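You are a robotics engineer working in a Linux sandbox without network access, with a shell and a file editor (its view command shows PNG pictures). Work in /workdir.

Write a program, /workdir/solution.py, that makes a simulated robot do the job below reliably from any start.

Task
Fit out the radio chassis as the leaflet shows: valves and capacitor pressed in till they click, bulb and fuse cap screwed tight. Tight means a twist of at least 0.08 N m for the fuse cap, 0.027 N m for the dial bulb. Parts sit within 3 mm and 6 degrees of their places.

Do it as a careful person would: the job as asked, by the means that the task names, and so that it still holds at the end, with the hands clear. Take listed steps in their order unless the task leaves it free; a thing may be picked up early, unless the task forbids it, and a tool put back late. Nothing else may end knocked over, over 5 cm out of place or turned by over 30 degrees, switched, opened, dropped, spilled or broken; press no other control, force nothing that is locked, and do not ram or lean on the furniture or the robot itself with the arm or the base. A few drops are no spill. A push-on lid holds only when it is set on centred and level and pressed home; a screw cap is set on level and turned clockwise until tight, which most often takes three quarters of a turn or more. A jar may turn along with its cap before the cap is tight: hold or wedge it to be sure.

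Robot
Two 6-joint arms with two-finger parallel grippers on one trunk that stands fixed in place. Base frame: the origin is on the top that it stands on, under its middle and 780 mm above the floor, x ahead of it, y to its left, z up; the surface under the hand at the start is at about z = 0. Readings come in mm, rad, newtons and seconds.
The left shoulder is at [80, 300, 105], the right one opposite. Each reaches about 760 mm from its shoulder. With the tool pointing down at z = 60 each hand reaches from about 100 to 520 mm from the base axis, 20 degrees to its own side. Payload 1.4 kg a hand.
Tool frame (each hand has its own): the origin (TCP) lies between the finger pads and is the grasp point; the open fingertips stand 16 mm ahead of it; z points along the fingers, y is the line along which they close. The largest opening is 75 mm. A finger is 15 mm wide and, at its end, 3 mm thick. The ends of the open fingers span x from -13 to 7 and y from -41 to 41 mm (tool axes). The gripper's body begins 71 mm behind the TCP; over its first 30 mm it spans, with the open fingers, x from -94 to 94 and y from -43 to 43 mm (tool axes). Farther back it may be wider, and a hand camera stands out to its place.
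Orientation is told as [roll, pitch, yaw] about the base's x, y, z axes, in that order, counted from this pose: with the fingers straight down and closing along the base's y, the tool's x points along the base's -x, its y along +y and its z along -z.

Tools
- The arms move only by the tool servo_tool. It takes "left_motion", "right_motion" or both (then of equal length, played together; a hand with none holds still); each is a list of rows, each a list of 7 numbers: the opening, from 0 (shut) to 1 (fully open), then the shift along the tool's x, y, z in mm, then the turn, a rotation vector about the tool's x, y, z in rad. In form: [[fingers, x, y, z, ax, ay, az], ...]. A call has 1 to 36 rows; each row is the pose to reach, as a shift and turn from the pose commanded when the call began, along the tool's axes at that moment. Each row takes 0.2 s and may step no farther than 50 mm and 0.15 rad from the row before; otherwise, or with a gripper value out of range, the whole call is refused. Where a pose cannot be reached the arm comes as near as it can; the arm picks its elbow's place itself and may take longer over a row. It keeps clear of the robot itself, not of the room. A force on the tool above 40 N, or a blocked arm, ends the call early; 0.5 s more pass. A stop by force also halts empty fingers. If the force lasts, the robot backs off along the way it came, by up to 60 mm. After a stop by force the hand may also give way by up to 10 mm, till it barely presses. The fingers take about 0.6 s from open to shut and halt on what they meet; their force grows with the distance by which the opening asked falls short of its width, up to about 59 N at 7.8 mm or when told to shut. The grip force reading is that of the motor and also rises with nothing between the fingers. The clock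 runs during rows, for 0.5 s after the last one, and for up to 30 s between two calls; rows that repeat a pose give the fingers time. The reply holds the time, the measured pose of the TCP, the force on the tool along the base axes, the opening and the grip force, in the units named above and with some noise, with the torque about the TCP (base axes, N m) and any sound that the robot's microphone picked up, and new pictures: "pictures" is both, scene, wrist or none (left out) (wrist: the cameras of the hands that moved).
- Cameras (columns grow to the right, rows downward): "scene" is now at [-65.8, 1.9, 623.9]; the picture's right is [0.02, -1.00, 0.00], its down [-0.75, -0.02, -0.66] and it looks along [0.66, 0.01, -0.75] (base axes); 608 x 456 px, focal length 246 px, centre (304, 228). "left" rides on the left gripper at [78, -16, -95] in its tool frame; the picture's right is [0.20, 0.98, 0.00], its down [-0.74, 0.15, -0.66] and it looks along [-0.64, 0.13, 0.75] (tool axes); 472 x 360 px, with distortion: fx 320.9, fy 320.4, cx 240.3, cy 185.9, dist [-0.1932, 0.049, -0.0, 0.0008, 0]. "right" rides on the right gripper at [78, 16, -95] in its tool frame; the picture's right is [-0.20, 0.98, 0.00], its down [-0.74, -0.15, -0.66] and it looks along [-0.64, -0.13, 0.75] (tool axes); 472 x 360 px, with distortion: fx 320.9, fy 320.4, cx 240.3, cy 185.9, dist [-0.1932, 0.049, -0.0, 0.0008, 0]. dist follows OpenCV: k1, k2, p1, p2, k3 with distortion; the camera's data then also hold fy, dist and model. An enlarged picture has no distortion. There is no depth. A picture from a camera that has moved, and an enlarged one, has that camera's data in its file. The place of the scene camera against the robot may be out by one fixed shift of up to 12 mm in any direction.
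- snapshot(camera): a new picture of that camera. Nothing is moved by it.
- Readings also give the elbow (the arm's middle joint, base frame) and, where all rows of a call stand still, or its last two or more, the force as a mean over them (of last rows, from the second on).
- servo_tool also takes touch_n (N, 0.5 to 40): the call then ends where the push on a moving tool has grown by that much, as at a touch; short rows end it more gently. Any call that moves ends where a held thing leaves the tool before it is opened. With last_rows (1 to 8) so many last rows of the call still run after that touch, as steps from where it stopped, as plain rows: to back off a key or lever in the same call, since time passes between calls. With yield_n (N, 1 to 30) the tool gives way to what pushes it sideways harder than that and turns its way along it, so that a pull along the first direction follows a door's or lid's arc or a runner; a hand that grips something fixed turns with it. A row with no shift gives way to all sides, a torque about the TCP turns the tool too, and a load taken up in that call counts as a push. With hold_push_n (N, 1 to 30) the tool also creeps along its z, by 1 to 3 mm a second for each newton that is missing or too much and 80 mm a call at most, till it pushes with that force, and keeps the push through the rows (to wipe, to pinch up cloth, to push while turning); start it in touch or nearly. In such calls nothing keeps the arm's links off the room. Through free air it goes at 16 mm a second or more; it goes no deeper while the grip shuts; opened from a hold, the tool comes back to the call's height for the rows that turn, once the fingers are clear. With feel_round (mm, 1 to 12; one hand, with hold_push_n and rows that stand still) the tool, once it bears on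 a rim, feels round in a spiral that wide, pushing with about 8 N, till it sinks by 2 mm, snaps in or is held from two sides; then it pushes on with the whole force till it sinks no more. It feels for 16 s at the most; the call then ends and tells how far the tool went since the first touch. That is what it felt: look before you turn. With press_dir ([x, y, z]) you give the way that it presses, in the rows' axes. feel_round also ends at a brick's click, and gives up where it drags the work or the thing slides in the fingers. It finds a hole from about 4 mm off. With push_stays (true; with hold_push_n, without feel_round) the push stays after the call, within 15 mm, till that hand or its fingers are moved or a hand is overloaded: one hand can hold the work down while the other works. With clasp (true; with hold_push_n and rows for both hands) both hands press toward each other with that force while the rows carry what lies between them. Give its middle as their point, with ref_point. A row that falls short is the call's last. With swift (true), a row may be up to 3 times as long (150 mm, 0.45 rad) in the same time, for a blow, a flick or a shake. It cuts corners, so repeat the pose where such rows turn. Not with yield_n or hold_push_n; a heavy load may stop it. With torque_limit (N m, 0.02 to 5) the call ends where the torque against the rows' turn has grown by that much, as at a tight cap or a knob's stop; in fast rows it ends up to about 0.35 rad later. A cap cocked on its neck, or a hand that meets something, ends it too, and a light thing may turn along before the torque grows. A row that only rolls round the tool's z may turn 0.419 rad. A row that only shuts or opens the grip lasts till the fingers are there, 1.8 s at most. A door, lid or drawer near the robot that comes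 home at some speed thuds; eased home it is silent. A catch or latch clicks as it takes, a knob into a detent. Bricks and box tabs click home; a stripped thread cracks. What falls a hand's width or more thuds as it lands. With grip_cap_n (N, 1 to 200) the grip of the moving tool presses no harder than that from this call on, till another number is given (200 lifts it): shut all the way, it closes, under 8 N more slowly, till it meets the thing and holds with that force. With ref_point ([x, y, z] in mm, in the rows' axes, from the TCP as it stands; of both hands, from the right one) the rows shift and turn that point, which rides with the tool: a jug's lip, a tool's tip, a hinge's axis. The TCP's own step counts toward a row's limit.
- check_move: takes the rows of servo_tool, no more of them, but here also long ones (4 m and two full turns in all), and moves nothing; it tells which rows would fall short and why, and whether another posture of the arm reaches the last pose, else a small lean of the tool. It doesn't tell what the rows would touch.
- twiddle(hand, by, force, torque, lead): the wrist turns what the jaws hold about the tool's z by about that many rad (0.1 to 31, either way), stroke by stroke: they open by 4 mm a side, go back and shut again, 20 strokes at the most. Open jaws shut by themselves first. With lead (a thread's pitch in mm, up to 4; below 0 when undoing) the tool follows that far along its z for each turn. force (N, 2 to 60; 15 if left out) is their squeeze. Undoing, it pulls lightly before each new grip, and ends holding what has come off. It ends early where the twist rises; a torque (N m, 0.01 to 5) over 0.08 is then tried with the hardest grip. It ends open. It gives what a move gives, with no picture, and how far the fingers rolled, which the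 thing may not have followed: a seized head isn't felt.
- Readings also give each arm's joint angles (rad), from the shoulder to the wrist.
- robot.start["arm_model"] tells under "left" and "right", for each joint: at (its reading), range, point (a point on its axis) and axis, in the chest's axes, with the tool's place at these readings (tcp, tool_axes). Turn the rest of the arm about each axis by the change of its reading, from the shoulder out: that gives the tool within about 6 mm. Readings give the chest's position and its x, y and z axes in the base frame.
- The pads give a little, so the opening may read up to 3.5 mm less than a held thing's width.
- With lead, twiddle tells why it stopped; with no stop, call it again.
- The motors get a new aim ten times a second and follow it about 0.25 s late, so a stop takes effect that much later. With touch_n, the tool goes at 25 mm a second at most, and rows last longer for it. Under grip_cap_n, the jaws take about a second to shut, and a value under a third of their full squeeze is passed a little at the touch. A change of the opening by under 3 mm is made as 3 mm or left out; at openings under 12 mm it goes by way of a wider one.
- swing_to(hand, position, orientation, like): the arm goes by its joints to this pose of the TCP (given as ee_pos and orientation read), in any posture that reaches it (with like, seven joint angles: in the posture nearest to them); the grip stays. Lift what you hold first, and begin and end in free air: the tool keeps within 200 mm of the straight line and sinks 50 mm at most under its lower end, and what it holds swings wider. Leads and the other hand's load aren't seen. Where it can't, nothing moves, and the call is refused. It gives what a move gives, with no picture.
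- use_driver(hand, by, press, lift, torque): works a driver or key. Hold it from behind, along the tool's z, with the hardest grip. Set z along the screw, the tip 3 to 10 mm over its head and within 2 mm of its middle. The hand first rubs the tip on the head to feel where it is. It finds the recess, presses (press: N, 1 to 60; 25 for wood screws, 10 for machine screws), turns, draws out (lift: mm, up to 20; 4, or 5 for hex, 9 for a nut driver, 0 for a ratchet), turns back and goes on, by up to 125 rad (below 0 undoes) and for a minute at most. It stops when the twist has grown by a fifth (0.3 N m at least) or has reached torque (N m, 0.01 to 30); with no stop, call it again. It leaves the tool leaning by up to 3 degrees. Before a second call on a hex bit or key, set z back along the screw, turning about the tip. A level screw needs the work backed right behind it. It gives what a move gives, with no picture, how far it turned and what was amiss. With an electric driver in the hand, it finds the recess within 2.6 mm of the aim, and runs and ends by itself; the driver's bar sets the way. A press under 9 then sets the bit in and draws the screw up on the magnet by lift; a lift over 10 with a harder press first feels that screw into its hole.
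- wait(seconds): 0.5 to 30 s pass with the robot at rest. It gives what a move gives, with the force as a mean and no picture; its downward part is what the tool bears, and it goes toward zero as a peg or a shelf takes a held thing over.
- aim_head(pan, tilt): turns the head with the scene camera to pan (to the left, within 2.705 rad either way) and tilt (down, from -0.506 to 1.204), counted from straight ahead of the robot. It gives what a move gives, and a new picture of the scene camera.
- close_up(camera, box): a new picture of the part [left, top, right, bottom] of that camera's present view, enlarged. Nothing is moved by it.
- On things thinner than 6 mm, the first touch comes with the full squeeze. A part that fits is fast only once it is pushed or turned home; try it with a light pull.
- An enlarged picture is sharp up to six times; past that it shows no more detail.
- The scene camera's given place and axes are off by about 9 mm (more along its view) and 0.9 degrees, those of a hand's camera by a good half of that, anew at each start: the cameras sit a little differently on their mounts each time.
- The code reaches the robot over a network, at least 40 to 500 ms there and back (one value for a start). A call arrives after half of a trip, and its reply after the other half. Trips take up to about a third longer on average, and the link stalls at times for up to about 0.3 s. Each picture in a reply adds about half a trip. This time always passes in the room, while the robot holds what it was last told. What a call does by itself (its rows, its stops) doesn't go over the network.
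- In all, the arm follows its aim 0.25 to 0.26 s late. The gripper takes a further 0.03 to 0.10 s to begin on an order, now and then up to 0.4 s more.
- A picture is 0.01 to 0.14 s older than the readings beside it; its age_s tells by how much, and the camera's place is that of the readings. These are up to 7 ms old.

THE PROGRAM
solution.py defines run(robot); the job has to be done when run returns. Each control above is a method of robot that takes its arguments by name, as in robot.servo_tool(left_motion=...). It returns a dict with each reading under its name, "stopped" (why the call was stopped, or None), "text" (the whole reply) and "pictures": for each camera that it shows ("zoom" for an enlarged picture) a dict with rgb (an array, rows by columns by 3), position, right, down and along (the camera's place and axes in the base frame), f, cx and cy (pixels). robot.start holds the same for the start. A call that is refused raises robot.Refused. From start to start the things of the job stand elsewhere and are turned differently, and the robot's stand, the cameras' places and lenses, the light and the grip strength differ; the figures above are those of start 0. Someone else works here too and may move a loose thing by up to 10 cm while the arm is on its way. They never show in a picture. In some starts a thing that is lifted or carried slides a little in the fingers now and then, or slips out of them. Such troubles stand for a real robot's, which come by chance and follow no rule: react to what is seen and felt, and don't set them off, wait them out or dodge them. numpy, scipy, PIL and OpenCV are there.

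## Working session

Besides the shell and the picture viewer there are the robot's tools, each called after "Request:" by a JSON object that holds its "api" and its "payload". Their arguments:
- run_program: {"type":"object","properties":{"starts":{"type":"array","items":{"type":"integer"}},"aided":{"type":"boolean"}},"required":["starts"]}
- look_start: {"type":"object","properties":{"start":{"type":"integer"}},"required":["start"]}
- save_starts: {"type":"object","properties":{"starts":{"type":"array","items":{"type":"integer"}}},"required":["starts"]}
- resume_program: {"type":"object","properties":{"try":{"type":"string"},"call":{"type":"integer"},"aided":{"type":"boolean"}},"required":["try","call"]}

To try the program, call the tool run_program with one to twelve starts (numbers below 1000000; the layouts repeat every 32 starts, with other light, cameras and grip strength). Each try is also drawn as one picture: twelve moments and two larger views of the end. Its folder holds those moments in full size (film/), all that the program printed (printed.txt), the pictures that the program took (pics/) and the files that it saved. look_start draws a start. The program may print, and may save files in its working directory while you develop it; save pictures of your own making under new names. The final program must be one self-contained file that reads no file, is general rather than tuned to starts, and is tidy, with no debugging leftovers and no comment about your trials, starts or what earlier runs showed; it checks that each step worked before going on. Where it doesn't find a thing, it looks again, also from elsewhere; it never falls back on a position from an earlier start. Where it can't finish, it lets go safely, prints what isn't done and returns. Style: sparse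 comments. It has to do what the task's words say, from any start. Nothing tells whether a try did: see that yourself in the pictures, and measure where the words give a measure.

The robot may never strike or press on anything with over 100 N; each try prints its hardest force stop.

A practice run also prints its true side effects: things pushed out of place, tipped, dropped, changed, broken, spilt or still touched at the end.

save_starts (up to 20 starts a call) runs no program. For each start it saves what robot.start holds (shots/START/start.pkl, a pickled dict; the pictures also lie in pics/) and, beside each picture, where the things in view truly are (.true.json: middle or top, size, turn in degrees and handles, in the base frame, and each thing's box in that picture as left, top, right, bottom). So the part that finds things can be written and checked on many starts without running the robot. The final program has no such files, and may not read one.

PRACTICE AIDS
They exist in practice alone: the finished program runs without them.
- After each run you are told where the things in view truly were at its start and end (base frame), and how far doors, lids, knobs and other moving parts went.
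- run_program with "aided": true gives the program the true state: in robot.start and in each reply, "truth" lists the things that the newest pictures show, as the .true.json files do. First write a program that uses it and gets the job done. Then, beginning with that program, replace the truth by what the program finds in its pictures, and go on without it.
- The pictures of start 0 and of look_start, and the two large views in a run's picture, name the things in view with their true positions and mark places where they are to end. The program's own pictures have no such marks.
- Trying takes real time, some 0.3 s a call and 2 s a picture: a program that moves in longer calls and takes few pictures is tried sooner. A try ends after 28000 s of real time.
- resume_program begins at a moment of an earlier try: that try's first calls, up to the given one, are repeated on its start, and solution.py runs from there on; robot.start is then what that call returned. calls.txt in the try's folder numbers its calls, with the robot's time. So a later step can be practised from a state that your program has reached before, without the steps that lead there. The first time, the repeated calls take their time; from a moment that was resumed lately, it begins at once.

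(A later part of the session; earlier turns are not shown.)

```bash
cd /workdir && cat src/job.py
```

```text
# ---------------------------------------------------------------- the job

STEPS = [(BULB, 'bulb'), (FUSE, 'fuse'), (CAP, 'fuse'), (LARGE, 'large valve'), (CAPACITOR, 'capacitor'), (RED, 'red valve')]
STEPS += [(kind, socket) for kind in (SMALL, CAN) for socket in ('left', 'middle', 'right')]
STEPS += [(COPPER, 'copper coil'), (SILVER, 'silver coil')]
CLICKING = [LARGE, CAPACITOR, RED, SMALL]
# the foot's height when set on the thread and when tight, and the squeeze and twist to screw with
THREADS = {BULB: (5.5, -0.5, 22, 0.06), CAP: (16.5, 10.5, 30, 0.16)}
PITCH = 2.0
# how a part may sit in the fingers, and how it may slide there, in the tool's axes
PLAY, SLIDE = np.array([1.5, 0.8, 1.5, 0.012, 0.03, 0.012]), np.array([6, 0.3, 6, 0.005, 0.15, 0.005])
# how a part may stand in its socket, and how it may be off when sunk too little or when knocked
SEATED, RAISED, KNOCKED = [0.7, 0.7, 3, 0.02, 0.02, 0.02], [0.5, 0.5, 5, 0.02, 0.02, 0.01], [6, 6, 5, 0.25, 0.25, 0.1]


class Seat:
    """Where a part is to end."""

    def __init__(self, kind, name):
        self.kind, self.name, self.effort = kind, name, 0
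        self.T = shift([*SOCKETS[name][:2], PLATE + 0.7])
        self.mouth = SOCKETS[name][4] - 0.7
        self.rest, self.home = THREADS.get(kind, (0, 0))[:2]

    def at(self, height):
        return shift(height * UP) @ self.T

    def offset(self, T):
        return T[:3, 3] - self.T[:3, 3]

    def holds(self, T):
        return alike(self.kind, T, self.at(self.home), 2.6, 0.09)

    def takes(self, T):
        """Whether a part that stands so can be pressed or screwed home."""
        return alike(self.kind, T, self.at(self.home + 3), 5.5, 0.15)

    def wedges(self, T):
        """Whether a part that stands so would take the chassis along if it were lifted."""
        return self.kind is FUSE or (self.kind in THREADS and self.offset(T)[2] < self.rest - 2)


class Hands(Bench):
    """Taking parts up, measuring them in the fingers and setting them down."""

    def confirm(self, arm, part):
        """Looks at the part from close by, and tells whether it is as it was thought to be."""
        kind, before, cover = part.kind, part.T, self.cover(part)
        view = arm.look_at(kind.frame(before, 10))
        if share_seen(kind, before, view, cover) < 0.4:
            self.note('hidden', kind.name)
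            return True
        spread = leeway(kind, before) + [0, 0, 2.5 if floor_at(*before[:2, 3]) == PLATE else 0.7, 0.005, 0.005, 0]
        fit = refind(kind, before, view, spread, spread * [2, 2, 1, 1, 1, 1], cover)
        other = refind(kind, flipped(kind, fit.T), view, spread, spread * [2, 2, 1, 1, 1, 1], cover)
        self.note('confirm', kind.name, fit.score, fit.count, 'flip', other.evidence - fit.evidence, 'moved', ((fit.T - before) @ kind.middle)[:3, 3], np.degrees(angle_between(fit.T[:3, 2], before[:3, 2])), draw=(view, kind, fit.T))
        if kind is not FUSE and other.evidence > fit.evidence + (3.5 if kind.square else 0.04 * fit.count):
            fit = other
        if fit.score < 0.45:
            self.parts.remove(part)
            raise Trouble('the %s is not where it was' % kind.name)
        part.T = fit.T
        return alike(kind, fit.T, before, 6, 0.15)

    def take(self, part, move):
        arm, kind, planned = move.arm, part.kind, part.T
        width = grip_width(kind, move.hold)
        self.park(self.arms[arm.side > 0])
        arm.grip = min(1, (width + 11) / FULL)
        self.go(arm, move.pick @ shift([0, 0, -50]))
        if not self.confirm(arm, part):
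            return False
        pick = part.T @ inv(planned) @ move.pick
        arm.glide(pick @ shift([0, 0, -40]), pick @ shift([0, 0, -10]))
        arm.glide(pick, step=5)
        self.note('at', arm.T[:3, 3] - pick[:3, 3], arm=arm)
        arm.open_to(0, 1, grip_cap_n=kind.squeeze)
        if not -5 < arm.opening - width < 3:
            self.note('missed', width, arm=arm)
            self.parts.remove(part)
            self.withdraw(arm, width + 11)
            raise Trouble('the fingers missed the %s' % kind.name)
        arm.load, arm.hold, part.likeness = part, pinched(kind, inv(arm.T) @ part.T), None
        return True

    def lift(self, arm):
        x, y, z = arm.held[:3, 3]
        height = max(30, PLATE + arm.load.kind.rise - z) if floor_at(x, y) == PLATE else 30
        arm.glide(shift(height * UP) @ arm.T)

    def measure_hold(self, arm, view=None):
        """Measures how the load sits in the fingers, and tells whether it could be made out."""
        part, kind = arm.load, arm.load.kind
        if not arm.laden:
            raise Trouble('the %s has left the fingers' % kind.name)
        view = view or arm.look_at(kind.frame(arm.held, 8))
        tool = view.T @ inv(arm.lens)
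        for stray, least in ((SLIDE, 0.52), (2.5 * SLIDE, 0.42)):
            fit = refind(kind, tool @ pinched(kind, arm.hold), view, PLAY, stray, self.cover(part), tool[:3, :3])
            self.note('hold', fit.score, fit.count, 'slid', (inv(tool) @ fit.T - arm.hold)[:3, 3], np.degrees(angle_between(fit.T[:3, 2], (tool @ arm.hold)[:3, 2])), arm=arm, draw=(view, kind, fit.T))
            if fit.score > least:
                arm.hold = inv(tool) @ fit.T
                return True
        return False

    def sight(self, arm, points, free=False):
        """Measures the hand against the chassis; gives a close view of the points."""
        wide, close = arm.look(), arm.look_at(points)
        bodies, given, found = self.bodies(arm.load) + ([(arm.load.kind.block, arm.held)] if arm.load else []), wide.T, []
        for start, coarse, spread in [(given, [], (3, 0.01)), (inv(arm.nudge) @ given, [6, 4, 3], (6, 0.02))]:
            wide.T = start
            found.append((locate([wide, close], coarse + [2, 1.5, 1, 0.5], spread, bodies), wide.T))
            if found[0][0].score > 0.65:
                break
        fit, wide.T = max(found, key=lambda entry: entry[0].score)
        close.T = wide.T
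        self.note('sight', fit.score, fit.count, (wide.T @ inv(arm.lens) - arm.T)[:3, 3], 'tries', len(found))
        if fit.score < 0.4:
            raise Trouble('the %s hand cannot make out the chassis' % arm.hand)
        if free and fit.score > 0.55:
            arm.add_sighting(wide, fit.information)
        tool = wide.T @ inv(arm.lens)
        arm.nudge = tool @ inv(arm.T) @ arm.nudge
        close.covers = hand_covers(tool, arm.opening)
        return close

    def withdraw(self, arm, opening, part=None):
        """Opens the fingers and draws them straight back."""
        arm.open_to(opening, 3)
        tools = arm.T @ shift(np.outer([30, 40, 50], -UP))
        q = arm.joints_for(tools)
        clear = (arm.room(q) > 0.02) & (arm.gaps(q, opening, self.solids(part)) > 0)
        arm.glide(tools[max(0, clear.cumprod().sum() - 1)], step=10)

    def let_go(self, arm):
        part, arm.load = arm.load, None
        self.withdraw(arm, grip_width(part.kind, arm.hold) + 8, part)

    @staticmethod
    def tool_for(arm, T):
        """The tool's pose that gives its load the pose T."""
        return aligned(arm.load.kind, T, arm.held) @ inv(arm.hold)

    def bring(self, arm, plan, levels):
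        """Takes the load to over the best place for it as it sits in the fingers; gives that place."""
        part = arm.load
        for _ in range(4):
            hold = arm.hold
            part.level, goal, put = plan.best_put(arm, hold, levels)
            self.go(arm, shift((30 if part.level else part.kind.rise) * UP) @ put)
            self.measure_hold(arm)
            if alike(part.kind, hold, arm.hold, 3, 0.08):
                break
        return goal

    def set_down(self, arm, goal):
        part = arm.load
        arm.glide(self.tool_for(arm, shift(12 * UP) @ goal))
        arm.glide(self.tool_for(arm, shift(3 * UP) @ goal), step=4)
        arm.push(1.5, 5)
        self.note('down', (arm.held - goal)[:3, 3], arm.held[:3, 2], arm=arm)
        part.T = shift(((arm.held - goal) @ part.kind.middle)[:3, 3] * [1, 1, 0]) @ goal
        self.let_go(arm)

    def free_hands(self):
        """Sets down what a hand still holds, unless it stands in its socket; forgets where a part is that has left it."""
        for arm in self.arms:
            part = arm.load
            if part and arm.laden and (part.kind is CAN or not part.socket):
                part.socket = None
                self.lift(arm)
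                self.set_down(arm, self.bring(arm, Plan(self.arms, part, None, self.solids(part)), [1, 2]))
                part.level = 3
            elif part or arm.grip == 0:
                if part:
                    part.T, part.level, arm.load = arm.held, 3, None
                    if floor_at(*part.T[:2, 3]) < PLATE or part.T[2, 3] > PLATE + 20:
                        self.parts.remove(part)
                self.withdraw(arm, arm.opening + 9, part)

    def lower_loads(self):
        """Lowers what a hand still holds onto whatever is below it, and lets go."""
        for arm in self.arms:
            if arm.load:
                for _ in range(5 if arm.laden else 0):
                    arm.push(2, 25)
                self.let_go(arm)


class Job(Hands):
    def __init__(self, robot):
        super().__init__(robot)
        self.seats = [Seat(*step) for step in STEPS]
        self.setbacks = (Trouble, robot.Refused, np.linalg.LinAlgError)

    def part_in(self, seat):
        return next((part for part in self.parts if part.kind is seat.kind and part.socket == seat.name), None)

    def undone(self):
        return [seat for seat in self.seats if not (self.part_in(seat) and self.part_in(seat).home)]

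    def uncovered(self):
        """The fitted parts that have no cap or can over them."""
        return list({part.socket: part for part in map(self.part_in, self.seats) if part}.values())

    def fit_out(self):
        """Takes the steps in their order, and goes back to one whose part has come loose."""
        chores, seat = [self.survey, self.check_table], self.seats[0]
        while seat.effort < 40:
            try:
                while chores:
                    chores.pop(0)()
                if not self.undone():
                    return
                seat = self.undone()[0]
                seat.effort += 1
                if self.advance(seat):
                    self.note('DONE', seat.kind.name, seat.name)
                    chores = [self.check_table, self.inspect]
            except self.setbacks as trouble:
                self.note('TROUBLE', trouble)
                print('Setback with the %s: %s' % (seat.kind.name, trouble))
                seat.effort += 4
                chores = [self.free_hands, self.survey, self.check_table]
                if isinstance(trouble, Loosened):
                    chores.insert(1, self.doubt_clicks)
        raise Trouble('the %s does not get home' % seat.kind.name)

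    def doubt_clicks(self):
        for part in self.uncovered():
            part.home &= part.kind not in CLICKING

    def inspect(self):
        """Doubts each fitted part that the scene camera does not show in its place."""
        view = self.scene(corners([-80, -165, PLATE], [80, 165, 150]))
        locate([view], [2, 1, 0.5], (3, 0.005), self.bodies())
        for part in self.uncovered():
            if share_seen(part.kind, part.T, view, self.cover(part)) > 0.4:
                fit = refind(part.kind, part.T, view, SEATED, KNOCKED, self.cover(part))
                self.note('inspect', part.kind.name, part.socket, fit.score, fit.count, ((fit.T - part.T) @ part.kind.middle)[:3, 3], angle_between(fit.T[:3, 2], part.T[:3, 2]))
                part.home &= fit.score > 0.4 and alike(part.kind, fit.T, part.T, 5, 0.15)

    def stand_down(self):
        for chore in (self.free_hands, self.lower_loads, self.park):
            try:
                chore()
            except self.setbacks as trouble:
                print('Setback in standing down: %s' % trouble)

    def advance(self, seat):
        """Makes one carry, or one try at getting home what stands in the socket; tells whether the step is done."""
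        part = self.part_in(seat)
        if part and part.kind is not FUSE:
            part.home = seat.takes(part.T) and (self.screw if part.kind in THREADS else self.press_top)(part, seat)
            if not part.home and not seat.wedges(part.T):
                self.note('NOT HOME')
                part.socket = None
            return part.home
        plan, move = self.choose(seat)
        arm, part = move.arm, plan.part
        self.note('move', part.kind.name, arm.hand, 'level', move.level, 'cost %.1f tilt %.0f' % (move.cost, np.degrees(np.arctan2(-move.hold[0, 2], -move.hold[2, 2]))), 'for', seat.name)
        if not self.take(part, move):
            return False
        if not part.socket:
            self.lift(arm)
            self.measure_hold(arm)
            goal = self.bring(arm, plan, range(move.level, 3))
            if part.level:
                self.set_down(arm, goal)
                part.level = 3 if plan.seat is None else part.level
                return False
            self.enter(arm, seat)
        part.socket = seat.name
        part.home = self.insert(arm, seat)
        return part.home

    def choose(self, seat):
        """The next carry: of a part for this seat, or of one that is in its way."""
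        parts = [part for part in self.parts if part.kind is seat.kind and part.socket in (None, seat.name)]
        if not parts:
            raise Trouble('no %s was found' % seat.kind.name)
        parts, goal = [part for part in parts if part.level < 3] or parts, seat.at(seat.rest)
        for self.clutter[0].give in (0, 6, 12):
            plans = [Plan(self.arms, part, goal, self.solids(part)) for part in parts]
            options = [(plan, move) for plan in plans if (move := plan.first_move(plan.part.level - 1))]
            if options:
                return min(options, key=lambda option: option[1].cost)
            for part in parts:
                others = [other for other in self.loose() if other is not part]
                others = sorted(others, key=lambda other: np.linalg.norm(other.middle - part.middle))[:4]
                for group in [[other] for other in others] + [others]:
                    if Plan(self.arms, part, goal, self.solids(part, *group)).first_move(2):
                        for other in group:
                            plan = Plan(self.arms, other, None, self.solids(other))
                            if move := plan.first_move(1):
                                return plan, move
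        raise Trouble('the %s cannot be got at' % seat.kind.name)

    def foot_over(self, arm, seat, free=False):
        """Measures how the load's foot stands against its seat."""
        points = np.vstack([seat.kind.frame(arm.held, 6), apply(seat.at(seat.mouth), corners([-22, -22, -8], [22, 22, 0]))])
        if not self.measure_hold(arm, self.sight(arm, points, free)):
            raise Trouble('the %s cannot be made out in the fingers' % seat.kind.name)
        self.note('FOOT', seat.offset(arm.held), arm.held[:2, 2], self.true(seat))
        return seat.offset(arm.held)

    def enter(self, arm, seat):
        """Gets the load's foot into the socket's mouth."""
        arm.clicked = False
        self.foot_over(arm, seat, True)
        if seat.kind in (CAP, CAN):
            arm.glide(self.tool_for(arm, seat.at(seat.rest + seat.kind.rise - 4)), step=5)
        for _ in range(5):
            arm.glide(self.tool_for(arm, seat.at(seat.mouth + 9)), step=8)
            self.foot_over(arm, seat, True)
            arm.glide(self.tool_for(arm, seat.at(seat.mouth + 4.5)), step=3)
            arm.glide(self.tool_for(arm, seat.at(seat.mouth + 2)), step=3)
            if self.slip_over(arm, seat) if seat.kind is CAN else self.feel_in(arm, seat):
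                return
            arm.glide(shift(8 * UP) @ arm.T, step=4)
        raise Trouble('the %s does not go into its socket' % seat.kind.name)

    def slip_over(self, arm, seat):
        arm.sway(arm.held[:3, 3], seat.offset(arm.held) - seat.mouth * UP)
        return self.foot_over(arm, seat)[2] < seat.mouth - 1

    def feel_in(self, arm, seat):
        foot = seat.offset(arm.held) - arm.inward
        arm.push(2, 3)
        if seat.offset(arm.held)[2] < seat.mouth - 4 and self.foot_over(arm, seat)[2] < seat.mouth - 2.2:
            return True
        for width in (3, 3.5, 4.5):
            arm.stir(-foot, width, 2, 32)
            foot = self.foot_over(arm, seat)
            if foot[2] < seat.mouth - 2.2 or (seat.kind is CAP and width > 3 and np.hypot(*foot[:2]) < 2):
                return True
            if np.hypot(*foot[:2]) > 6 or arm.held[2, 2] < 0.997:
                break
        return False

    def sink(self, arm, seat):
        """Works the load down its socket."""
        if seat.kind is FUSE:
            for force in (7, 11, 15, 19, 23):
                if seat.offset(arm.held)[2] > -0.8:
                    arm.wriggle(seat.at(seat.mouth)[:3, 3], force)
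                    self.note('sink', force, seat.offset(arm.held), arm=arm)
        elif seat.kind not in THREADS:
            for force in (4, 8, 12):
                arm.stir([0, 0, 0], 2.5, force, 14)
                self.note('sink', force, seat.offset(arm.held), arm=arm)
                if self.foot_over(arm, seat)[2] < (4 if seat.kind in CLICKING else 1.5):
                    break

    def press(self, arm, forces):
        """Presses down harder and harder, till a click."""
        for force in forces:
            if not arm.clicked:
                arm.push(force, 6)
                self.note('press', force, arm=arm)

    def insert(self, arm, seat):
        """Takes the load down its socket and lets go; tells whether it is home."""
        part, kind = arm.load, seat.kind
        self.sink(arm, seat)
        height = seat.rest if kind in THREADS else max(seat.offset(arm.held)[2], 0)
        if kind in CLICKING:
            self.press(arm, (18, 24, 30))
        arm.push(1, 8)
        part.T = seat.at(0 if arm.clicked else height)
        self.let_go(arm)
        self.examine(arm, part, seat)
        return seat.holds(part.T) and (arm.clicked if kind in CLICKING else kind not in THREADS and seat.offset(part.T)[2] < 1.5)

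    def examine(self, arm, part, seat):
        """Measures how the part stands in its socket."""
        kind, T = part.kind, seat.at(seat.offset(part.T)[2])
        view = self.sight(arm, kind.frame(T, 12), True)
        fit = refind(kind, T, view, SEATED, RAISED, self.cover(part))
        if fit.score < 0.55:
            fit = refind(kind, fit.T, view, SEATED, KNOCKED, self.cover(part))
        self.note('EXAMINE', fit.score, fit.count, seat.offset(fit.T), fit.T[:2, 2], self.true(seat), draw=(view, kind, fit.T))
        if fit.score < 0.45:
            self.parts.remove(part)
            raise Trouble('the %s did not stay in its socket' % kind.name)
        part.T = fit.T

    def press_top(self, part, seat):
        """Presses the part down with the tips of shut fingers, and tells whether it is home."""
        kind, top = part.kind, seat.at(part.kind.length)
        tools = np.vstack([top @ about(2, np.arange(24) * np.pi / 12) @ about(1, -np.pi - np.radians(tilt)) @ shift([-x, 0, -TIP])
                           for tilt, x in [(0, 4), (10, 1), (20, -2), (30, -4)]])
        stations = [(shift(height * UP) @ tools, 0) for height in (0, 25)]
        costs = np.array([cost_of(arm, stations, self.solids(part)) for arm in self.arms]) + np.repeat([0.3, 0, 0.3, 0.8], 24)
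        if np.isinf(costs.min()):
            raise Trouble('the %s cannot be pressed' % kind.name)
        arm, tool = self.arms[costs.min(1).argmin()], tools[costs.min(0).argmin()]
        self.park(self.arms[arm.side > 0])
        arm.open_to(0, 1, grip_cap_n=20)
        self.go(arm, shift(25 * UP) @ tool)
        self.examine(arm, part, seat)
        if not seat.takes(part.T):
            return False
        height, arm.clicked = seat.offset(part.T)[2], False
        arm.glide(shift((height + 8) * UP) @ tool, step=5)
        arm.glide(shift((height + 2) * UP) @ tool, step=3)
        self.press(arm, (4, 18, 24, 30, 34) if kind in CLICKING else (4, 10))
        arm.push(1, 8)
        borne, part.T = np.linalg.norm((arm.T - tool)[:3, 3]) < 7, seat.at(0)
        arm.glide(shift(25 * UP) @ arm.T)
        self.examine(arm, part, seat)
        arm.open_to(20)
        return seat.holds(part.T) and (arm.clicked or borne)

    def sweep(self, part, seat):
        """The arm and the tool's poses, 5 degrees apart and clockwise, for the best stroke."""
        kind, best, left = part.kind, (np.inf,), seat.offset(part.T)[2] - seat.home
        for arm in self.arms:
            for tilt in (0, 10, 20, 30):
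                tools = seat.at(seat.offset(part.T)[2] + 0.5) @ about(2, -np.radians(np.arange(0, 360, 5))) @ inv(hold_of(kind.grips[0], tilt, 6))
                cost = cost_of(arm, [(shift(-depth * UP) @ tools, 2 * kind.radius + 9) for depth in (0, left)], self.solids(part))
                for count in (25, 19, 13, 9):
                    windows = (np.arange(72)[:, None] + np.arange(count)) % 72
                    worst = cost[windows].max(1) + 60 / count + 0.02 * tilt
                    if worst.min() < best[0]:
                        best = (worst.min(), arm, tools[windows[worst.argmin()]])
        if np.isinf(best[0]):
            raise Trouble('there is no room to turn the %s' % kind.name)
        return best[1:]

    def screw(self, part, seat):
        """Turns the part clockwise, stroke by stroke, till twice in a row the twist stops the hand."""
        kind, width = part.kind, 2 * part.kind.radius
        (arm, tools), (squeeze, twist) = self.sweep(part, seat), THREADS[kind][2:]
        self.park(self.arms[arm.side > 0])
        arm.grip = (width + 9) / FULL
        self.go(arm, tools[0] @ shift([0, 0, -35]))
        self.sight(arm, kind.frame(part.T, 15), True)
        arm.glide(tools[0], step=8)
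        turned, stops, height = 0.0, 0, seat.offset(part.T)[2]
        while stops < 2 and turned < 28:
            lower = shift(-min(PITCH * turned / (2 * np.pi), height - seat.home) * UP)
            part.T = lower @ seat.at(height)
            arm.glide(lower @ tools[0])
            arm.open_to(0, 1, grip_cap_n=squeeze)
            if abs(arm.opening - width + 1) > 3:
                break
            T = arm.T
            turns = [seat.at(-min(k, 3)) @ about(2, -np.radians(5 * k)) @ inv(seat.T) @ T for k in range(1, len(tools))]
            stopped = arm.trace(T, turns, torque_limit=twist)['stopped']
            angle = -twist_of(arm.T @ inv(T))[5]
            turned += max(angle, 0.2)
            stops = 0 if 'torque' not in (stopped or '') else stops + 1 if angle < 0.45 else 1
            self.note('stroke', np.degrees(angle), 'dz', (arm.T - T)[2, 3], self.true(seat) if stopped else '', arm=arm)
            arm.open_to(width + 9, 1)
            arm.follow(arm.joints_for(lower @ tools[np.clip(round(np.degrees(angle) / 5), 0, len(tools) - 1)::-1]), step=20)
        self.withdraw(arm, width + 9, part)
        self.examine(arm, part, seat)
        return stops == 2 and seat.holds(part.T)
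```

```bash
cd /workdir && cat src/arm.py src/bench.py
```

```text
# ---------------------------------------------------------------- the arms

JOINTS = [0, 1, 3, 4, 5, 6]
LINKS = np.array([[20, 0, 0], [0, 0, 264.0], [-60, 0, 245.0], [0, 0, 74.05], [44.05, 0, 166.33]])
LINK_MASS = np.array([1.47, 0.98, 0.47, 0.4, 0.75])
# shift and turn of the foot, joint offsets, give per N m, shift and turn of the camera
CAL_SPREAD = np.r_[[12] * 3, 0.004, 0.004, 0.02, [0.02] * 3, [0.06] * 3, 1e-4, 0.001, 0.002, 0.004, 0.004, 1e-4, [7] * 3, [0.008] * 3]
CAL_USUAL = np.r_[np.zeros(12), 0, 0.0005, 0.0015, 0.003, 0.003, 0, np.zeros(6)]


def frames(q):
    """Shoulder, elbow, wrist pitch, wrist yaw and tool for joint angles q, from the arm's foot."""
    q = np.moveaxis(np.asarray(q, float), -1, 0)
    found = [about(2, q[0]) @ shift(LINKS[0])]
    for angle, link in zip(q[1:4], LINKS[1:4]):
        found.append(found[-1] @ about(1, angle) @ shift(link))
    return found + [found[-1] @ about(0, q[4]) @ about(2, q[5]) @ shift(LINKS[4])]


def angles_for(T):
    """Inverse of frames; beyond reach the elbow comes out straight."""
    wrist = apply(T, -LINKS[4])
    yaw = np.arctan2(wrist[..., 1], wrist[..., 0])
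    M = about(2, -yaw) @ T
    pitch = np.arctan2(M[..., 0, 2], M[..., 2, 2]) % (2 * np.pi)
    r = np.hypot(wrist[..., 0], wrist[..., 1]) - LINKS[0, 0] - LINKS[3, 2] * np.sin(pitch)
    z = wrist[..., 2] - LINKS[3, 2] * np.cos(pitch)
    upper, fore = np.linalg.norm(LINKS[1:3], axis=1)
    bend = np.arccos(np.clip((r * r + z * z - upper ** 2 - fore ** 2) / (2 * upper * fore), -1, 1))
    shoulder = np.arctan2(r, z) - np.arctan2(fore * np.sin(bend), upper + fore * np.cos(bend))
    elbow = bend - np.arctan2(LINKS[2, 0], LINKS[2, 2])
    return np.stack([yaw, shoulder, elbow, pitch - shoulder - elbow, -np.arcsin(np.clip(M[..., 1, 2], -1, 1)),
                     np.arctan2(M[..., 1, 0], M[..., 1, 1])], -1)


def gravity_load(q):
    F = frames(q)
    points = np.array([np.zeros(3)] + [f[:3, 3] for f in F[:4]] + [F[3][:3, 3]])
    axes = np.array([UP] + [F[0][:3, 1]] * 3 + [F[3][:3, 0], F[4][:3, 2]])
    centres = np.vstack([(points[1:4] + points[2:5]) / 2, apply(F[4], [[-44, 0, -131], [-44, 0, -90]])])
    lever = centres[None] - points[:, None]
    moment = axes[:, None, 1] * lever[..., 0] - axes[:, None, 0] * lever[..., 1]
    return (moment * np.triu(np.ones((6, 5)), -1)) @ LINK_MASS * 9.81e-3


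class Arm:
    """One arm, with the model that maps its readings to where the hand truly is."""

    def __init__(self, robot, hand):
        self.robot, self.hand = robot, hand
        self.side = side = 1 if hand == 'left' else -1
        start, model = robot.start, robot.start['arm_model'][hand]
        chest = pose(np.array(start['chest axes']).T, start['chest position'])
        self.root = chest @ shift([*model['point'][0][:2], model['point'][1][2]])
        ends = (np.array(model['range'])[JOINTS].T - [0, 0, 0, 0, np.pi / 2, 0]) * [-side, 1, 1, 1, -side, -side]
        self.lo, self.hi = np.maximum(ends.min(0), [-1.9, -0.9, 0.45, -9, -1.35, -9]), np.minimum(ends.max(0), [1.9, 9, 2.8, 9, 1.35, 9])
        self.reply = start
        self.grip, self.clicked, self.barred = 1.0, False, []
        self.load = self.hold = None
        self.stand = self.nudge = np.eye(4)
        self.cal = CAL_USUAL.copy()
        self.sightings = []
        self.finger_sighting = None
        self.mount = inv(self.read) @ camera_pose(start['pictures'][hand])
        self.looks = 1

    def reading(self, name):
        return self.reply[self.hand + '_' + name]

    @property
    def opening(self):
        return self.reading('opening')

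    @property
    def read(self):
        return pose(Rot.from_euler('xyz', self.reading('orientation')).as_matrix() @ DOWN, self.reading('ee_pos'))

    @property
    def motors(self):
        return angles_for(inv(self.root) @ self.read)

    @property
    def foot(self):
        return self.nudge @ self.stand @ self.root @ shifted(self.cal[:6])

    @property
    def held(self):
        return self.T @ self.hold

    @property
    def laden(self):
        return self.opening > self.load.kind.radius

    @property
    def inward(self):
        """Toward the arm's foot; a hand that presses down gives way in the other direction."""
        return unit((self.foot - self.T)[:3, 3] * [1, 1, 0])

    @property
    def rest(self):
        return self.stand @ pose(heading(self.side * 0.35, 0.75), [280, self.side * 380, 320])

    @property
    def lens(self):
        return self.mount @ shifted(self.cal[18:])

    def slack(self, q):
        return self.cal[6:12] + self.cal[12:18] * gravity_load(q)

    @property
    def q(self):
        return self.motors + self.slack(self.motors)

    @property
    def T(self):
        return self.tool_at(self.q)

    def tool_at(self, q):
        return self.foot @ frames(q)[4]

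    def joints_for(self, T):
        return angles_for(inv(self.foot) @ T)

    def room(self, q):
        """How far the joints are from their nearest stop."""
        motors = q - self.slack(np.array([0, 0.5, 1.3, 1.0, 0, 0]))
        room = np.minimum(motors - self.lo, self.hi - motors).min(-1)
        for barred in self.barred:
            room = np.where(np.abs(q - barred).max(-1) < 0.15, 0, room)
        return room

    def reading_for(self, q):
        return self.root @ frames(q - self.slack(q - self.slack(q)))[4]

    def calibrate(self):
        def misfit(cal):
            foot, lens = self.stand @ self.root @ shifted(cal[:6]), self.mount @ shifted(cal[18:])
            tools = frames(motors + cal[6:12] + cal[12:18] * loads)[4]
            errors = np.array(backs) @ foot @ tools @ lens
            errors = np.c_[errors[:, :3, 3], Rot.from_matrix(errors[:, :3, :3]).as_rotvec()]
            found = [np.einsum('kij,kj->ki', weights, errors).ravel(), (cal - CAL_USUAL) / CAL_SPREAD]
            if self.finger_sighting:
                found.append(self.finger_sighting[1] @ twist_of(self.finger_sighting[0] @ lens))
            return np.concatenate(found)

        motors, loads, backs, weights = (np.array(column) for column in zip(*self.sightings))
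        count = 6 * len(motors)
        for _ in range(3):
            r = misfit(self.cal)
            J = np.array([(misfit(self.cal + 1e-3 * s) - r) / 1e-3 for s in np.diag(CAL_SPREAD)]).T
            w = np.r_[np.repeat(1 / (1 + (r[:count].reshape(-1, 6) ** 2).sum(1) / 40), 6), np.ones(len(r) - count)]
            self.cal = self.cal - CAL_SPREAD * np.linalg.solve((J * w[:, None]).T @ J, J.T @ (w * r))

    def add_sighting(self, view, information):
        self.sightings.append((view.motors, gravity_load(view.motors), inv(view.T), whitener(information, 0.4, 0.0015)))
        self.calibrate()
        self.nudge = np.eye(4)

    def look(self, box=(0, 0, 472, 360)):
        view = View(self.robot.close_up(camera=self.hand, box=[float(b) for b in box])['pictures']['zoom'])
        self.looks += 1
        if self.looks < 8:
            self.mount = between(self.mount, inv(self.read) @ view.given, 1 / self.looks)
        view.motors = angles_for(inv(self.root) @ view.given @ inv(self.mount))
        view.tool = self.tool_at(view.motors + self.slack(view.motors))
        view.T = view.tool @ self.lens
        view.covers = hand_covers(view.tool, self.opening)
        return view

    def look_at(self, points):
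        return self.look(box_round(apply(inv(self.T @ self.lens), points), 300, (240, 186), (472, 360)))

    def send(self, rows, **options):
        rows = [[float(v) for v in row] for row in rows]
        self.reply = self.robot.servo_tool(**{self.hand + '_motion': rows}, **options)
        heard = ' '.join(line for line in self.reply['text'].splitlines() if line.startswith('heard'))
        self.clicked |= 'snap' in heard
        if 'pop' in heard:
            raise Loosened('a part has popped out of its socket')
        return self.reply

    def follow(self, path, step=40.0, turn=0.13, **options):
        """Runs through the joint angles in turn, by straight lines between them."""
        dense = [self.q]
        for q in path:
            dense += list(np.linspace(dense[-1], q, int(np.abs(q - dense[-1]).max() / 0.02) + 2)[1:])
        poses = frames(dense)[4]
        gaps = inv(poses[:-1]) @ poses[1:]
        effort = np.maximum(np.linalg.norm(gaps[:, :3, 3], axis=1) / step, Rot.from_matrix(gaps[:, :3, :3]).magnitude() / turn)
        way = np.r_[0, np.cumsum(effort + 1e-6)]
        marks = np.linspace(0, way[-1], int(way[-1] * 1.1) + 2)[1:]
        if len(marks) > 2:
            marks = np.r_[marks[:-1], marks[-1] - 0.3 * marks[0], marks[-1]]
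        goals = [self.reading_for(np.array([np.interp(m, way, column) for column in np.array(dense).T])) for m in marks]
        for chunk in np.array_split(np.arange(len(goals)), (len(goals) + 17) // 18):
            rows = [twist_of(inv(self.read) @ goals[k]) for k in chunk]
            self.send([[self.grip, *row] for row in [0.4 * rows[0]] * (len(rows) > 2) + rows], **options)
            if self.reply['stopped']:
                raise Trouble('the %s arm was stopped: %s' % (self.hand, self.reply['stopped']))
            if 'out of reach' in self.reply['text']:
                self.barred.append(dense[-1])
                raise Trouble('the %s arm does not get there' % self.hand)

    def glide(self, *goals, step=15.0, **options):
        """Takes the tool along straight lines."""
        poses = [self.T]
        for T in goals:
            poses += [between(poses[-1], T, share) for share in np.linspace(0, 1, 7)[1:]]
        self.follow(self.joints_for(np.array(poses[1:])), step, 0.1, **options)

    def trace(self, base, poses, **options):
        """One row for each pose, as a move from the base pose: the load that the arm bears now stays on."""
        q = self.joints_for(np.array([base] + list(poses)))
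        back = inv(self.reading_for(q[0]))
        return self.send([[self.grip, *twist_of(back @ self.reading_for(angles))] for angles in q[1:]], **options)

    def open_to(self, opening, rows=2, **options):
        self.grip = float(np.clip(opening / FULL, 0, 1))
        return self.send([[self.grip, 0, 0, 0, 0, 0, 0]] * rows, **options)

    def push(self, force, rows, **options):
        return self.send([[self.grip, 0, 0, 0, 0, 0, 0]] * rows, hold_push_n=force, press_dir=self.row_axis(-UP), **options)

    def stir(self, centre, width, force, rows):
        """Presses down and spirals out and back in, round a centre that is given from where the tool stands."""
        T, steps = self.T, np.arange(rows)
        radii, angles = np.interp(steps, [0, 0.45 * rows, rows - 1], [0.8, width, 0]), self.looks + steps * np.pi / 4
        ring = np.c_[radii * np.cos(angles), radii * np.sin(angles), 0 * angles] + np.multiply(centre, [1, 1, 0])
        self.trace(T, shift(ring) @ T, hold_push_n=force, press_dir=self.row_axis(-UP))

    def sway(self, foot, gap):
        """Sinks through the gap and a little farther while the load's foot swings round, to slip a tube over a rim."""
        T, steps = self.T, np.arange(32)
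        radii, angles = np.interp(steps, [0, 3, 26, 31], [1, 3, 5.5, 0]), self.looks + steps * np.pi / 4
        ring = np.c_[radii * np.cos(angles), radii * np.sin(angles), 0 * angles]
        turns = rot(0.011 * np.cross(ring, UP) + np.outer(0.015 * radii * np.sin(steps * np.pi / 3), UP))
        depths = np.linspace(0, gap[2] + 4, 32)
        ways = ring - gap * [1, 1, 0] - np.outer(depths, UP) + np.outer(0.4 * np.maximum(depths - gap[2], 0), self.inward)
        self.trace(T, [pose(R, foot + way) @ shift(-foot) @ T for R, way in zip(turns, ways)])

    def wriggle(self, point, force):
        """Presses down while twisting to and fro, and rocking a little, about the point."""
        steps = np.arange(1, 25) * np.pi / 4
        rock = 0.03 * np.sin(steps / 6)
        turns = rot(np.c_[rock * np.cos(0.7 * steps), rock * np.sin(0.7 * steps), 0.18 * np.sin(steps)])
        T = self.T
        self.trace(T, [pose(R, point) @ shift(-point) @ T for R in turns], hold_push_n=force, press_dir=self.row_axis(-UP))

    def row_axis(self, direction):
        """A true direction, in the axes that the rows are told in."""
        return [float(v) for v in unit((inv(self.read) @ self.reading_for(self.joints_for(shift(8 * unit(direction)) @ self.T)))[:3, 3])]

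    def gaps(self, q, opening, solids, held=None, enough=12.0, floors=()):
        """At each of the joint angles, how near the hand, its load and the forearm come to anything."""
        F = [self.foot @ f for f in frames(q)]
        groups = [(apply(F[4], balls[:, :3]), balls[:, 3]) for balls in hand_balls(opening, self.side)]
        shoulder, elbow, pitch = (f[:, None, :3, 3] for f in F[:3])
        palm, upper = groups[2][0] - shoulder, unit(elbow - shoulder)
        along = np.clip((palm * upper).sum(-1, keepdims=True), -100, LINKS[1, 2])
        own = (np.linalg.norm(palm - along * upper, axis=-1) - groups[2][1]).min(1) - 55
        own = np.minimum(own, clearance(groups, [Solid(self.foot @ shift([0, 0, -105]), [92, 65])], enough))
        groups.append((np.concatenate([elbow + s * (pitch - elbow) for s in (0, 0.25, 0.5, 0.75, 1)], 1), np.full(5, 48)))
        groups.append((apply(F[3], WRIST_BALLS[:, :3]), WRIST_BALLS[:, 3]))
        if held:
            balls = held[0].balls()
            groups.append((apply(F[4] @ held[1], balls[:, :3]), balls[:, 3]))
        gap = np.where(own > 0, clearance(groups, solids, enough), own)
        if floors:
            low = np.minimum((clearance(groups[:1], floors, 2) + 1) * enough / 3, clearance(groups[1:], floors, enough))
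            gap = np.minimum(gap, low)
        return gap

    def solids(self):
        F = [self.foot @ f for f in frames(self.q)]
        points = [f[:3, 3] for f in F[:4]]
        return [rod_solid(a - 30 * unit(b - a), b + 30 * unit(b - a), 55) for a, b in zip(points, points[1:])] + [
            box_solid([-100, -70, -200], [110, 70, 25], F[4]), box_solid([-100, -40, -50], [0, 40, 40], F[3])]


# ---------------------------------------------------------------- the robot at its table

# x, y, z, azimuth, lean and roll of the left tool for looks at the chassis
SIGHTING_POSES = [(-70, 90, 210, -0.6, 0.4, 0), (-100, 30, 180, 0, 0.3, 0), (-40, 120, 180, -1.2, 0.3, 0),
                  (-220, 110, 170, -0.4, 0.05, 0), (-210, -60, 170, -0.3, 0.3, 0.8), (-60, 260, 190, -1.4, 0.3, 0),
                  (-40, 90, 185, -0.6, 0.3, 0.9), (-60, 40, 180, -0.6, 0.35, -0.9), (-60, 30, 170, -0.6, 0.65, 0)]
# spots of the table's left half, each with the side from which the hand's camera looks at it
SURVEY = [(-160, 70, 0, 120), (-160, 250, -60, -100), (-150, 430, 0, -100), (-20, 440, -40, 120), (-10, 260, -40, 140),
          (110, 260, -60, 120), (120, 420, -150, -130), (110, 460, -100, 90)]


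class Bench:
    """The arms and cameras, and what is known of the things on the table."""

    def __init__(self, robot):
        self.robot = robot
        self.arms = [Arm(robot, 'left'), Arm(robot, 'right')]
        self.parts, self.clutter = [], []
        self.stand = self.eye = self.head = None
        self.surveys = 0

    def solids(self, *skip):
        neck = Solid(self.stand @ shift([0, 0, 300]), [48, 300])
        return FIXTURES + self.clutter + [neck] + [p.kind.solid(p.T) for p in self.parts if p not in skip]

    def bodies(self, *skip):
        return [(p.kind.block, p.T) for p in self.parts if p not in skip]

    def cover(self, part):
        return FURNITURE + self.bodies(part) + (COLLARS if part.kind not in (CAP, CAN) else [])

    def loose(self):
        return [part for part in self.parts if not part.socket]

    def scene(self, points):
        pic = self.head
        box = box_round(apply(inv(self.eye), points), pic['f'], (pic['cx'], pic['cy']), pic['rgb'].shape[1::-1])
        view = View(self.robot.close_up(camera='scene', box=box)['pictures']['zoom'])
        view.T = self.eye
        view.covers = [cover for arm in self.arms for cover in hand_covers(arm.T, arm.opening)]
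        return view

    def go(self, arm, T):
        other = self.arms[arm.side > 0]
        arm.nudge = np.eye(4)
        path = route(arm, arm.joints_for(T), self.solids(arm.load) + other.solids(), arm.load and (arm.load.kind, arm.hold))
        arm.follow(path)

    def park(self, *arms):
        for arm in arms or self.arms:
            if np.linalg.norm(arm.T[:3, 3] - arm.rest[:3, 3]) > 40:
                self.go(arm, arm.rest)

    def set_up(self):
        for arm in self.arms:
            arm.follow(arm.joints_for(np.array([pose(heading(0, 0.4), [380, arm.side * 300, 220]), arm.rest])))
        self.find_chassis()
        for arm in self.arms:
            arm.stand = self.stand
        for arm in self.arms:
            self.calibrate(arm)
            self.park(arm)

    def find_chassis(self):
        for pan, tilt in [(0.0, 0.9), (0.0, 0.8), (0.2, 0.9), (-0.2, 0.9)]:
            self.head = self.robot.aim_head(pan=pan, tilt=tilt)['pictures']['scene']
            given = self.eye = camera_pose(self.head)
            view = self.scene(corners([260, -340, 0], [520, 340, 100]))
            seek_chassis(view)
            if locate([view], [5, 4, 3, 2, 1], (15, 0.05)).score > 0.5:
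                self.eye = view.T
                self.sight_head((15, 0.05))
                self.stand = shift(self.eye[:3, 3]) @ about(2, twist_of(self.eye @ inv(given))[5]) @ shift(-given[:3, 3])
                self.stand[2, 3] = 0
                return
        raise Trouble('the chassis was not found')

    def sight_head(self, spread):
        views = [self.scene(corners([-80, y - 85, 54], [80, y + 85, 64])) for y in (-85, 85)]
        locate(views, [2, 1, 0.5, 0.5], spread, self.bodies())
        self.eye = views[0].T

    def calibrate(self, arm):
        views, s = [], arm.side
        for x, y, z, azimuth, lean, roll in SIGHTING_POSES:
            q = arm.joints_for(pose(heading(s * azimuth, lean, s * roll), [x, s * y + 0.3 * self.stand[1, 3], z]))
            if arm.room(q) < 0.03:
                continue
            arm.follow([q])
            view = arm.look()
            if len(views) < 5:
                turn_onto_chassis(view, 0.05 if views else 0.2)
                view.covers = hand_covers(view.T @ inv(arm.lens), arm.opening)
            fit = locate([view], [5, 4, 3, 2, 1.5, 1, 0.6], (15, 0.05))
            self.note('sight', arm.hand, round(fit.score, 2), fit.count, twist_of(inv(view.tool @ arm.lens) @ view.T)[:3])
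            if fit.score > 0.5:
                arm.add_sighting(view, fit.information)
                views.append(view)
        if len(views) < 3:
            raise Trouble('the %s hand could not see the chassis' % arm.hand)
        lens, views = arm.lens, views[-3:] + [arm.look((60, 90, 420, 340))]
        fit = Fit([(view, finger_edges(arm.opening)) for view in views], lambda x: [inv(lens @ shifted(x))] * len(views),
                  lambda x: x / np.repeat([3, 0.008], 3), np.zeros(6), [2, 1.5, 1, 0.6, 0.4])
        arm.finger_sighting = (inv(lens @ shifted(fit.x)), whitener(fit.information, 0.15, 0.001))
        arm.calibrate()

    def vantage(self, arm, spot, offset):
        """The tool's pose that has the spot in plain view, from as near as may be to that offset."""
        steps = np.array([[x, y, z] for x in (-120, -60, 0, 60) for y in (-60, 0, 60) for z in (-50, 0, 50)])
        sight = turn_to([0, -0.27, 1], UP) @ inv(arm.lens)
        tools = np.vstack([shift(spot + way) @ turn_to(UP, -way) @ about(2, np.arange(24) * np.pi / 12) @ sight for way in offset + steps])
        cost = cost_of(arm, [(tools, FULL)], self.solids() + [box_solid([-900, -900, 0], [900, 900, 135])])
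        cost += np.repeat(np.linalg.norm(steps, axis=1) / 30, 24) + 0.4 * np.abs(arm.joints_for(tools) - arm.q).sum(1)
        return tools[cost.argmin()] if np.isfinite(cost.min()) else None

    def overview(self):
        self.park()
        views = [self.scene(corners([-250, 0, 0], [200, side * 480, 60])) for side in (1, -1)]
        locate(views, [3, 2, 1], (4, 0.006), self.bodies(), landmarks)
        return prepared(views)

    def hand_views(self, arm):
        """Views of the arm's half of the table, from other sides each time."""
        views, arm.grip = [], 1.0
        for x, y, dx, dy in SURVEY:
            offset = apply(about(2, 0.7 * (self.surveys % 3 - 3 * (self.surveys % 3 > 1))), [dx, arm.side * dy, 300])
            tool = self.vantage(arm, np.array([x, arm.side * y, 20.0]), offset)
            if tool is not None:
                self.go(arm, tool)
                views.append(arm.look())
                locate(views[-1:], [3, 2, 1], (2, 0.005), self.bodies(), landmarks)
        self.park(arm)
        return prepared(views)

    def survey(self):
        """Finds the loose parts and whatever else stands on the table."""
        views = self.overview() + self.hand_views(self.arms[0]) + self.hand_views(self.arms[1])
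        self.surveys += 1
        self.parts = search(views, self.parts)
        self.clutter = [Clutter(views, np.array([arm.foot[:2, 3] for arm in self.arms]))]
        self.note('survey', len(self.parts), '; '.join('%s %.2f %s %s' % (p.kind.name, getattr(p, 'merit', 9), p.middle.round(), p.T[:3, 2].round(1)) for p in self.loose()), keep=dict(parts=[(p.kind.name, p.T, p.socket) for p in self.parts], heights=self.clutter[0].heights))

    def check_table(self):
        """Surveys anew if a loose part no longer looks as it did."""
        views = self.overview()
        for view in views:
            for part in self.parts:
                if part.socket:
                    blank(view, part.kind.block, part.T, 1)
        for part in self.loose():
            stencil, before = Stencil.of(part.kind), part.likeness
            part.likeness = stencil.score(part.T[None], views)[0] if stencil.match(part.T[None], views)[2][0] > 0.5 else None
            if before and part.likeness and part.likeness < before - 0.15:
                self.note('changed', part.kind.name, before, part.likeness)
                self.parts.remove(part)
                self.survey()
                return self.check_table()
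```

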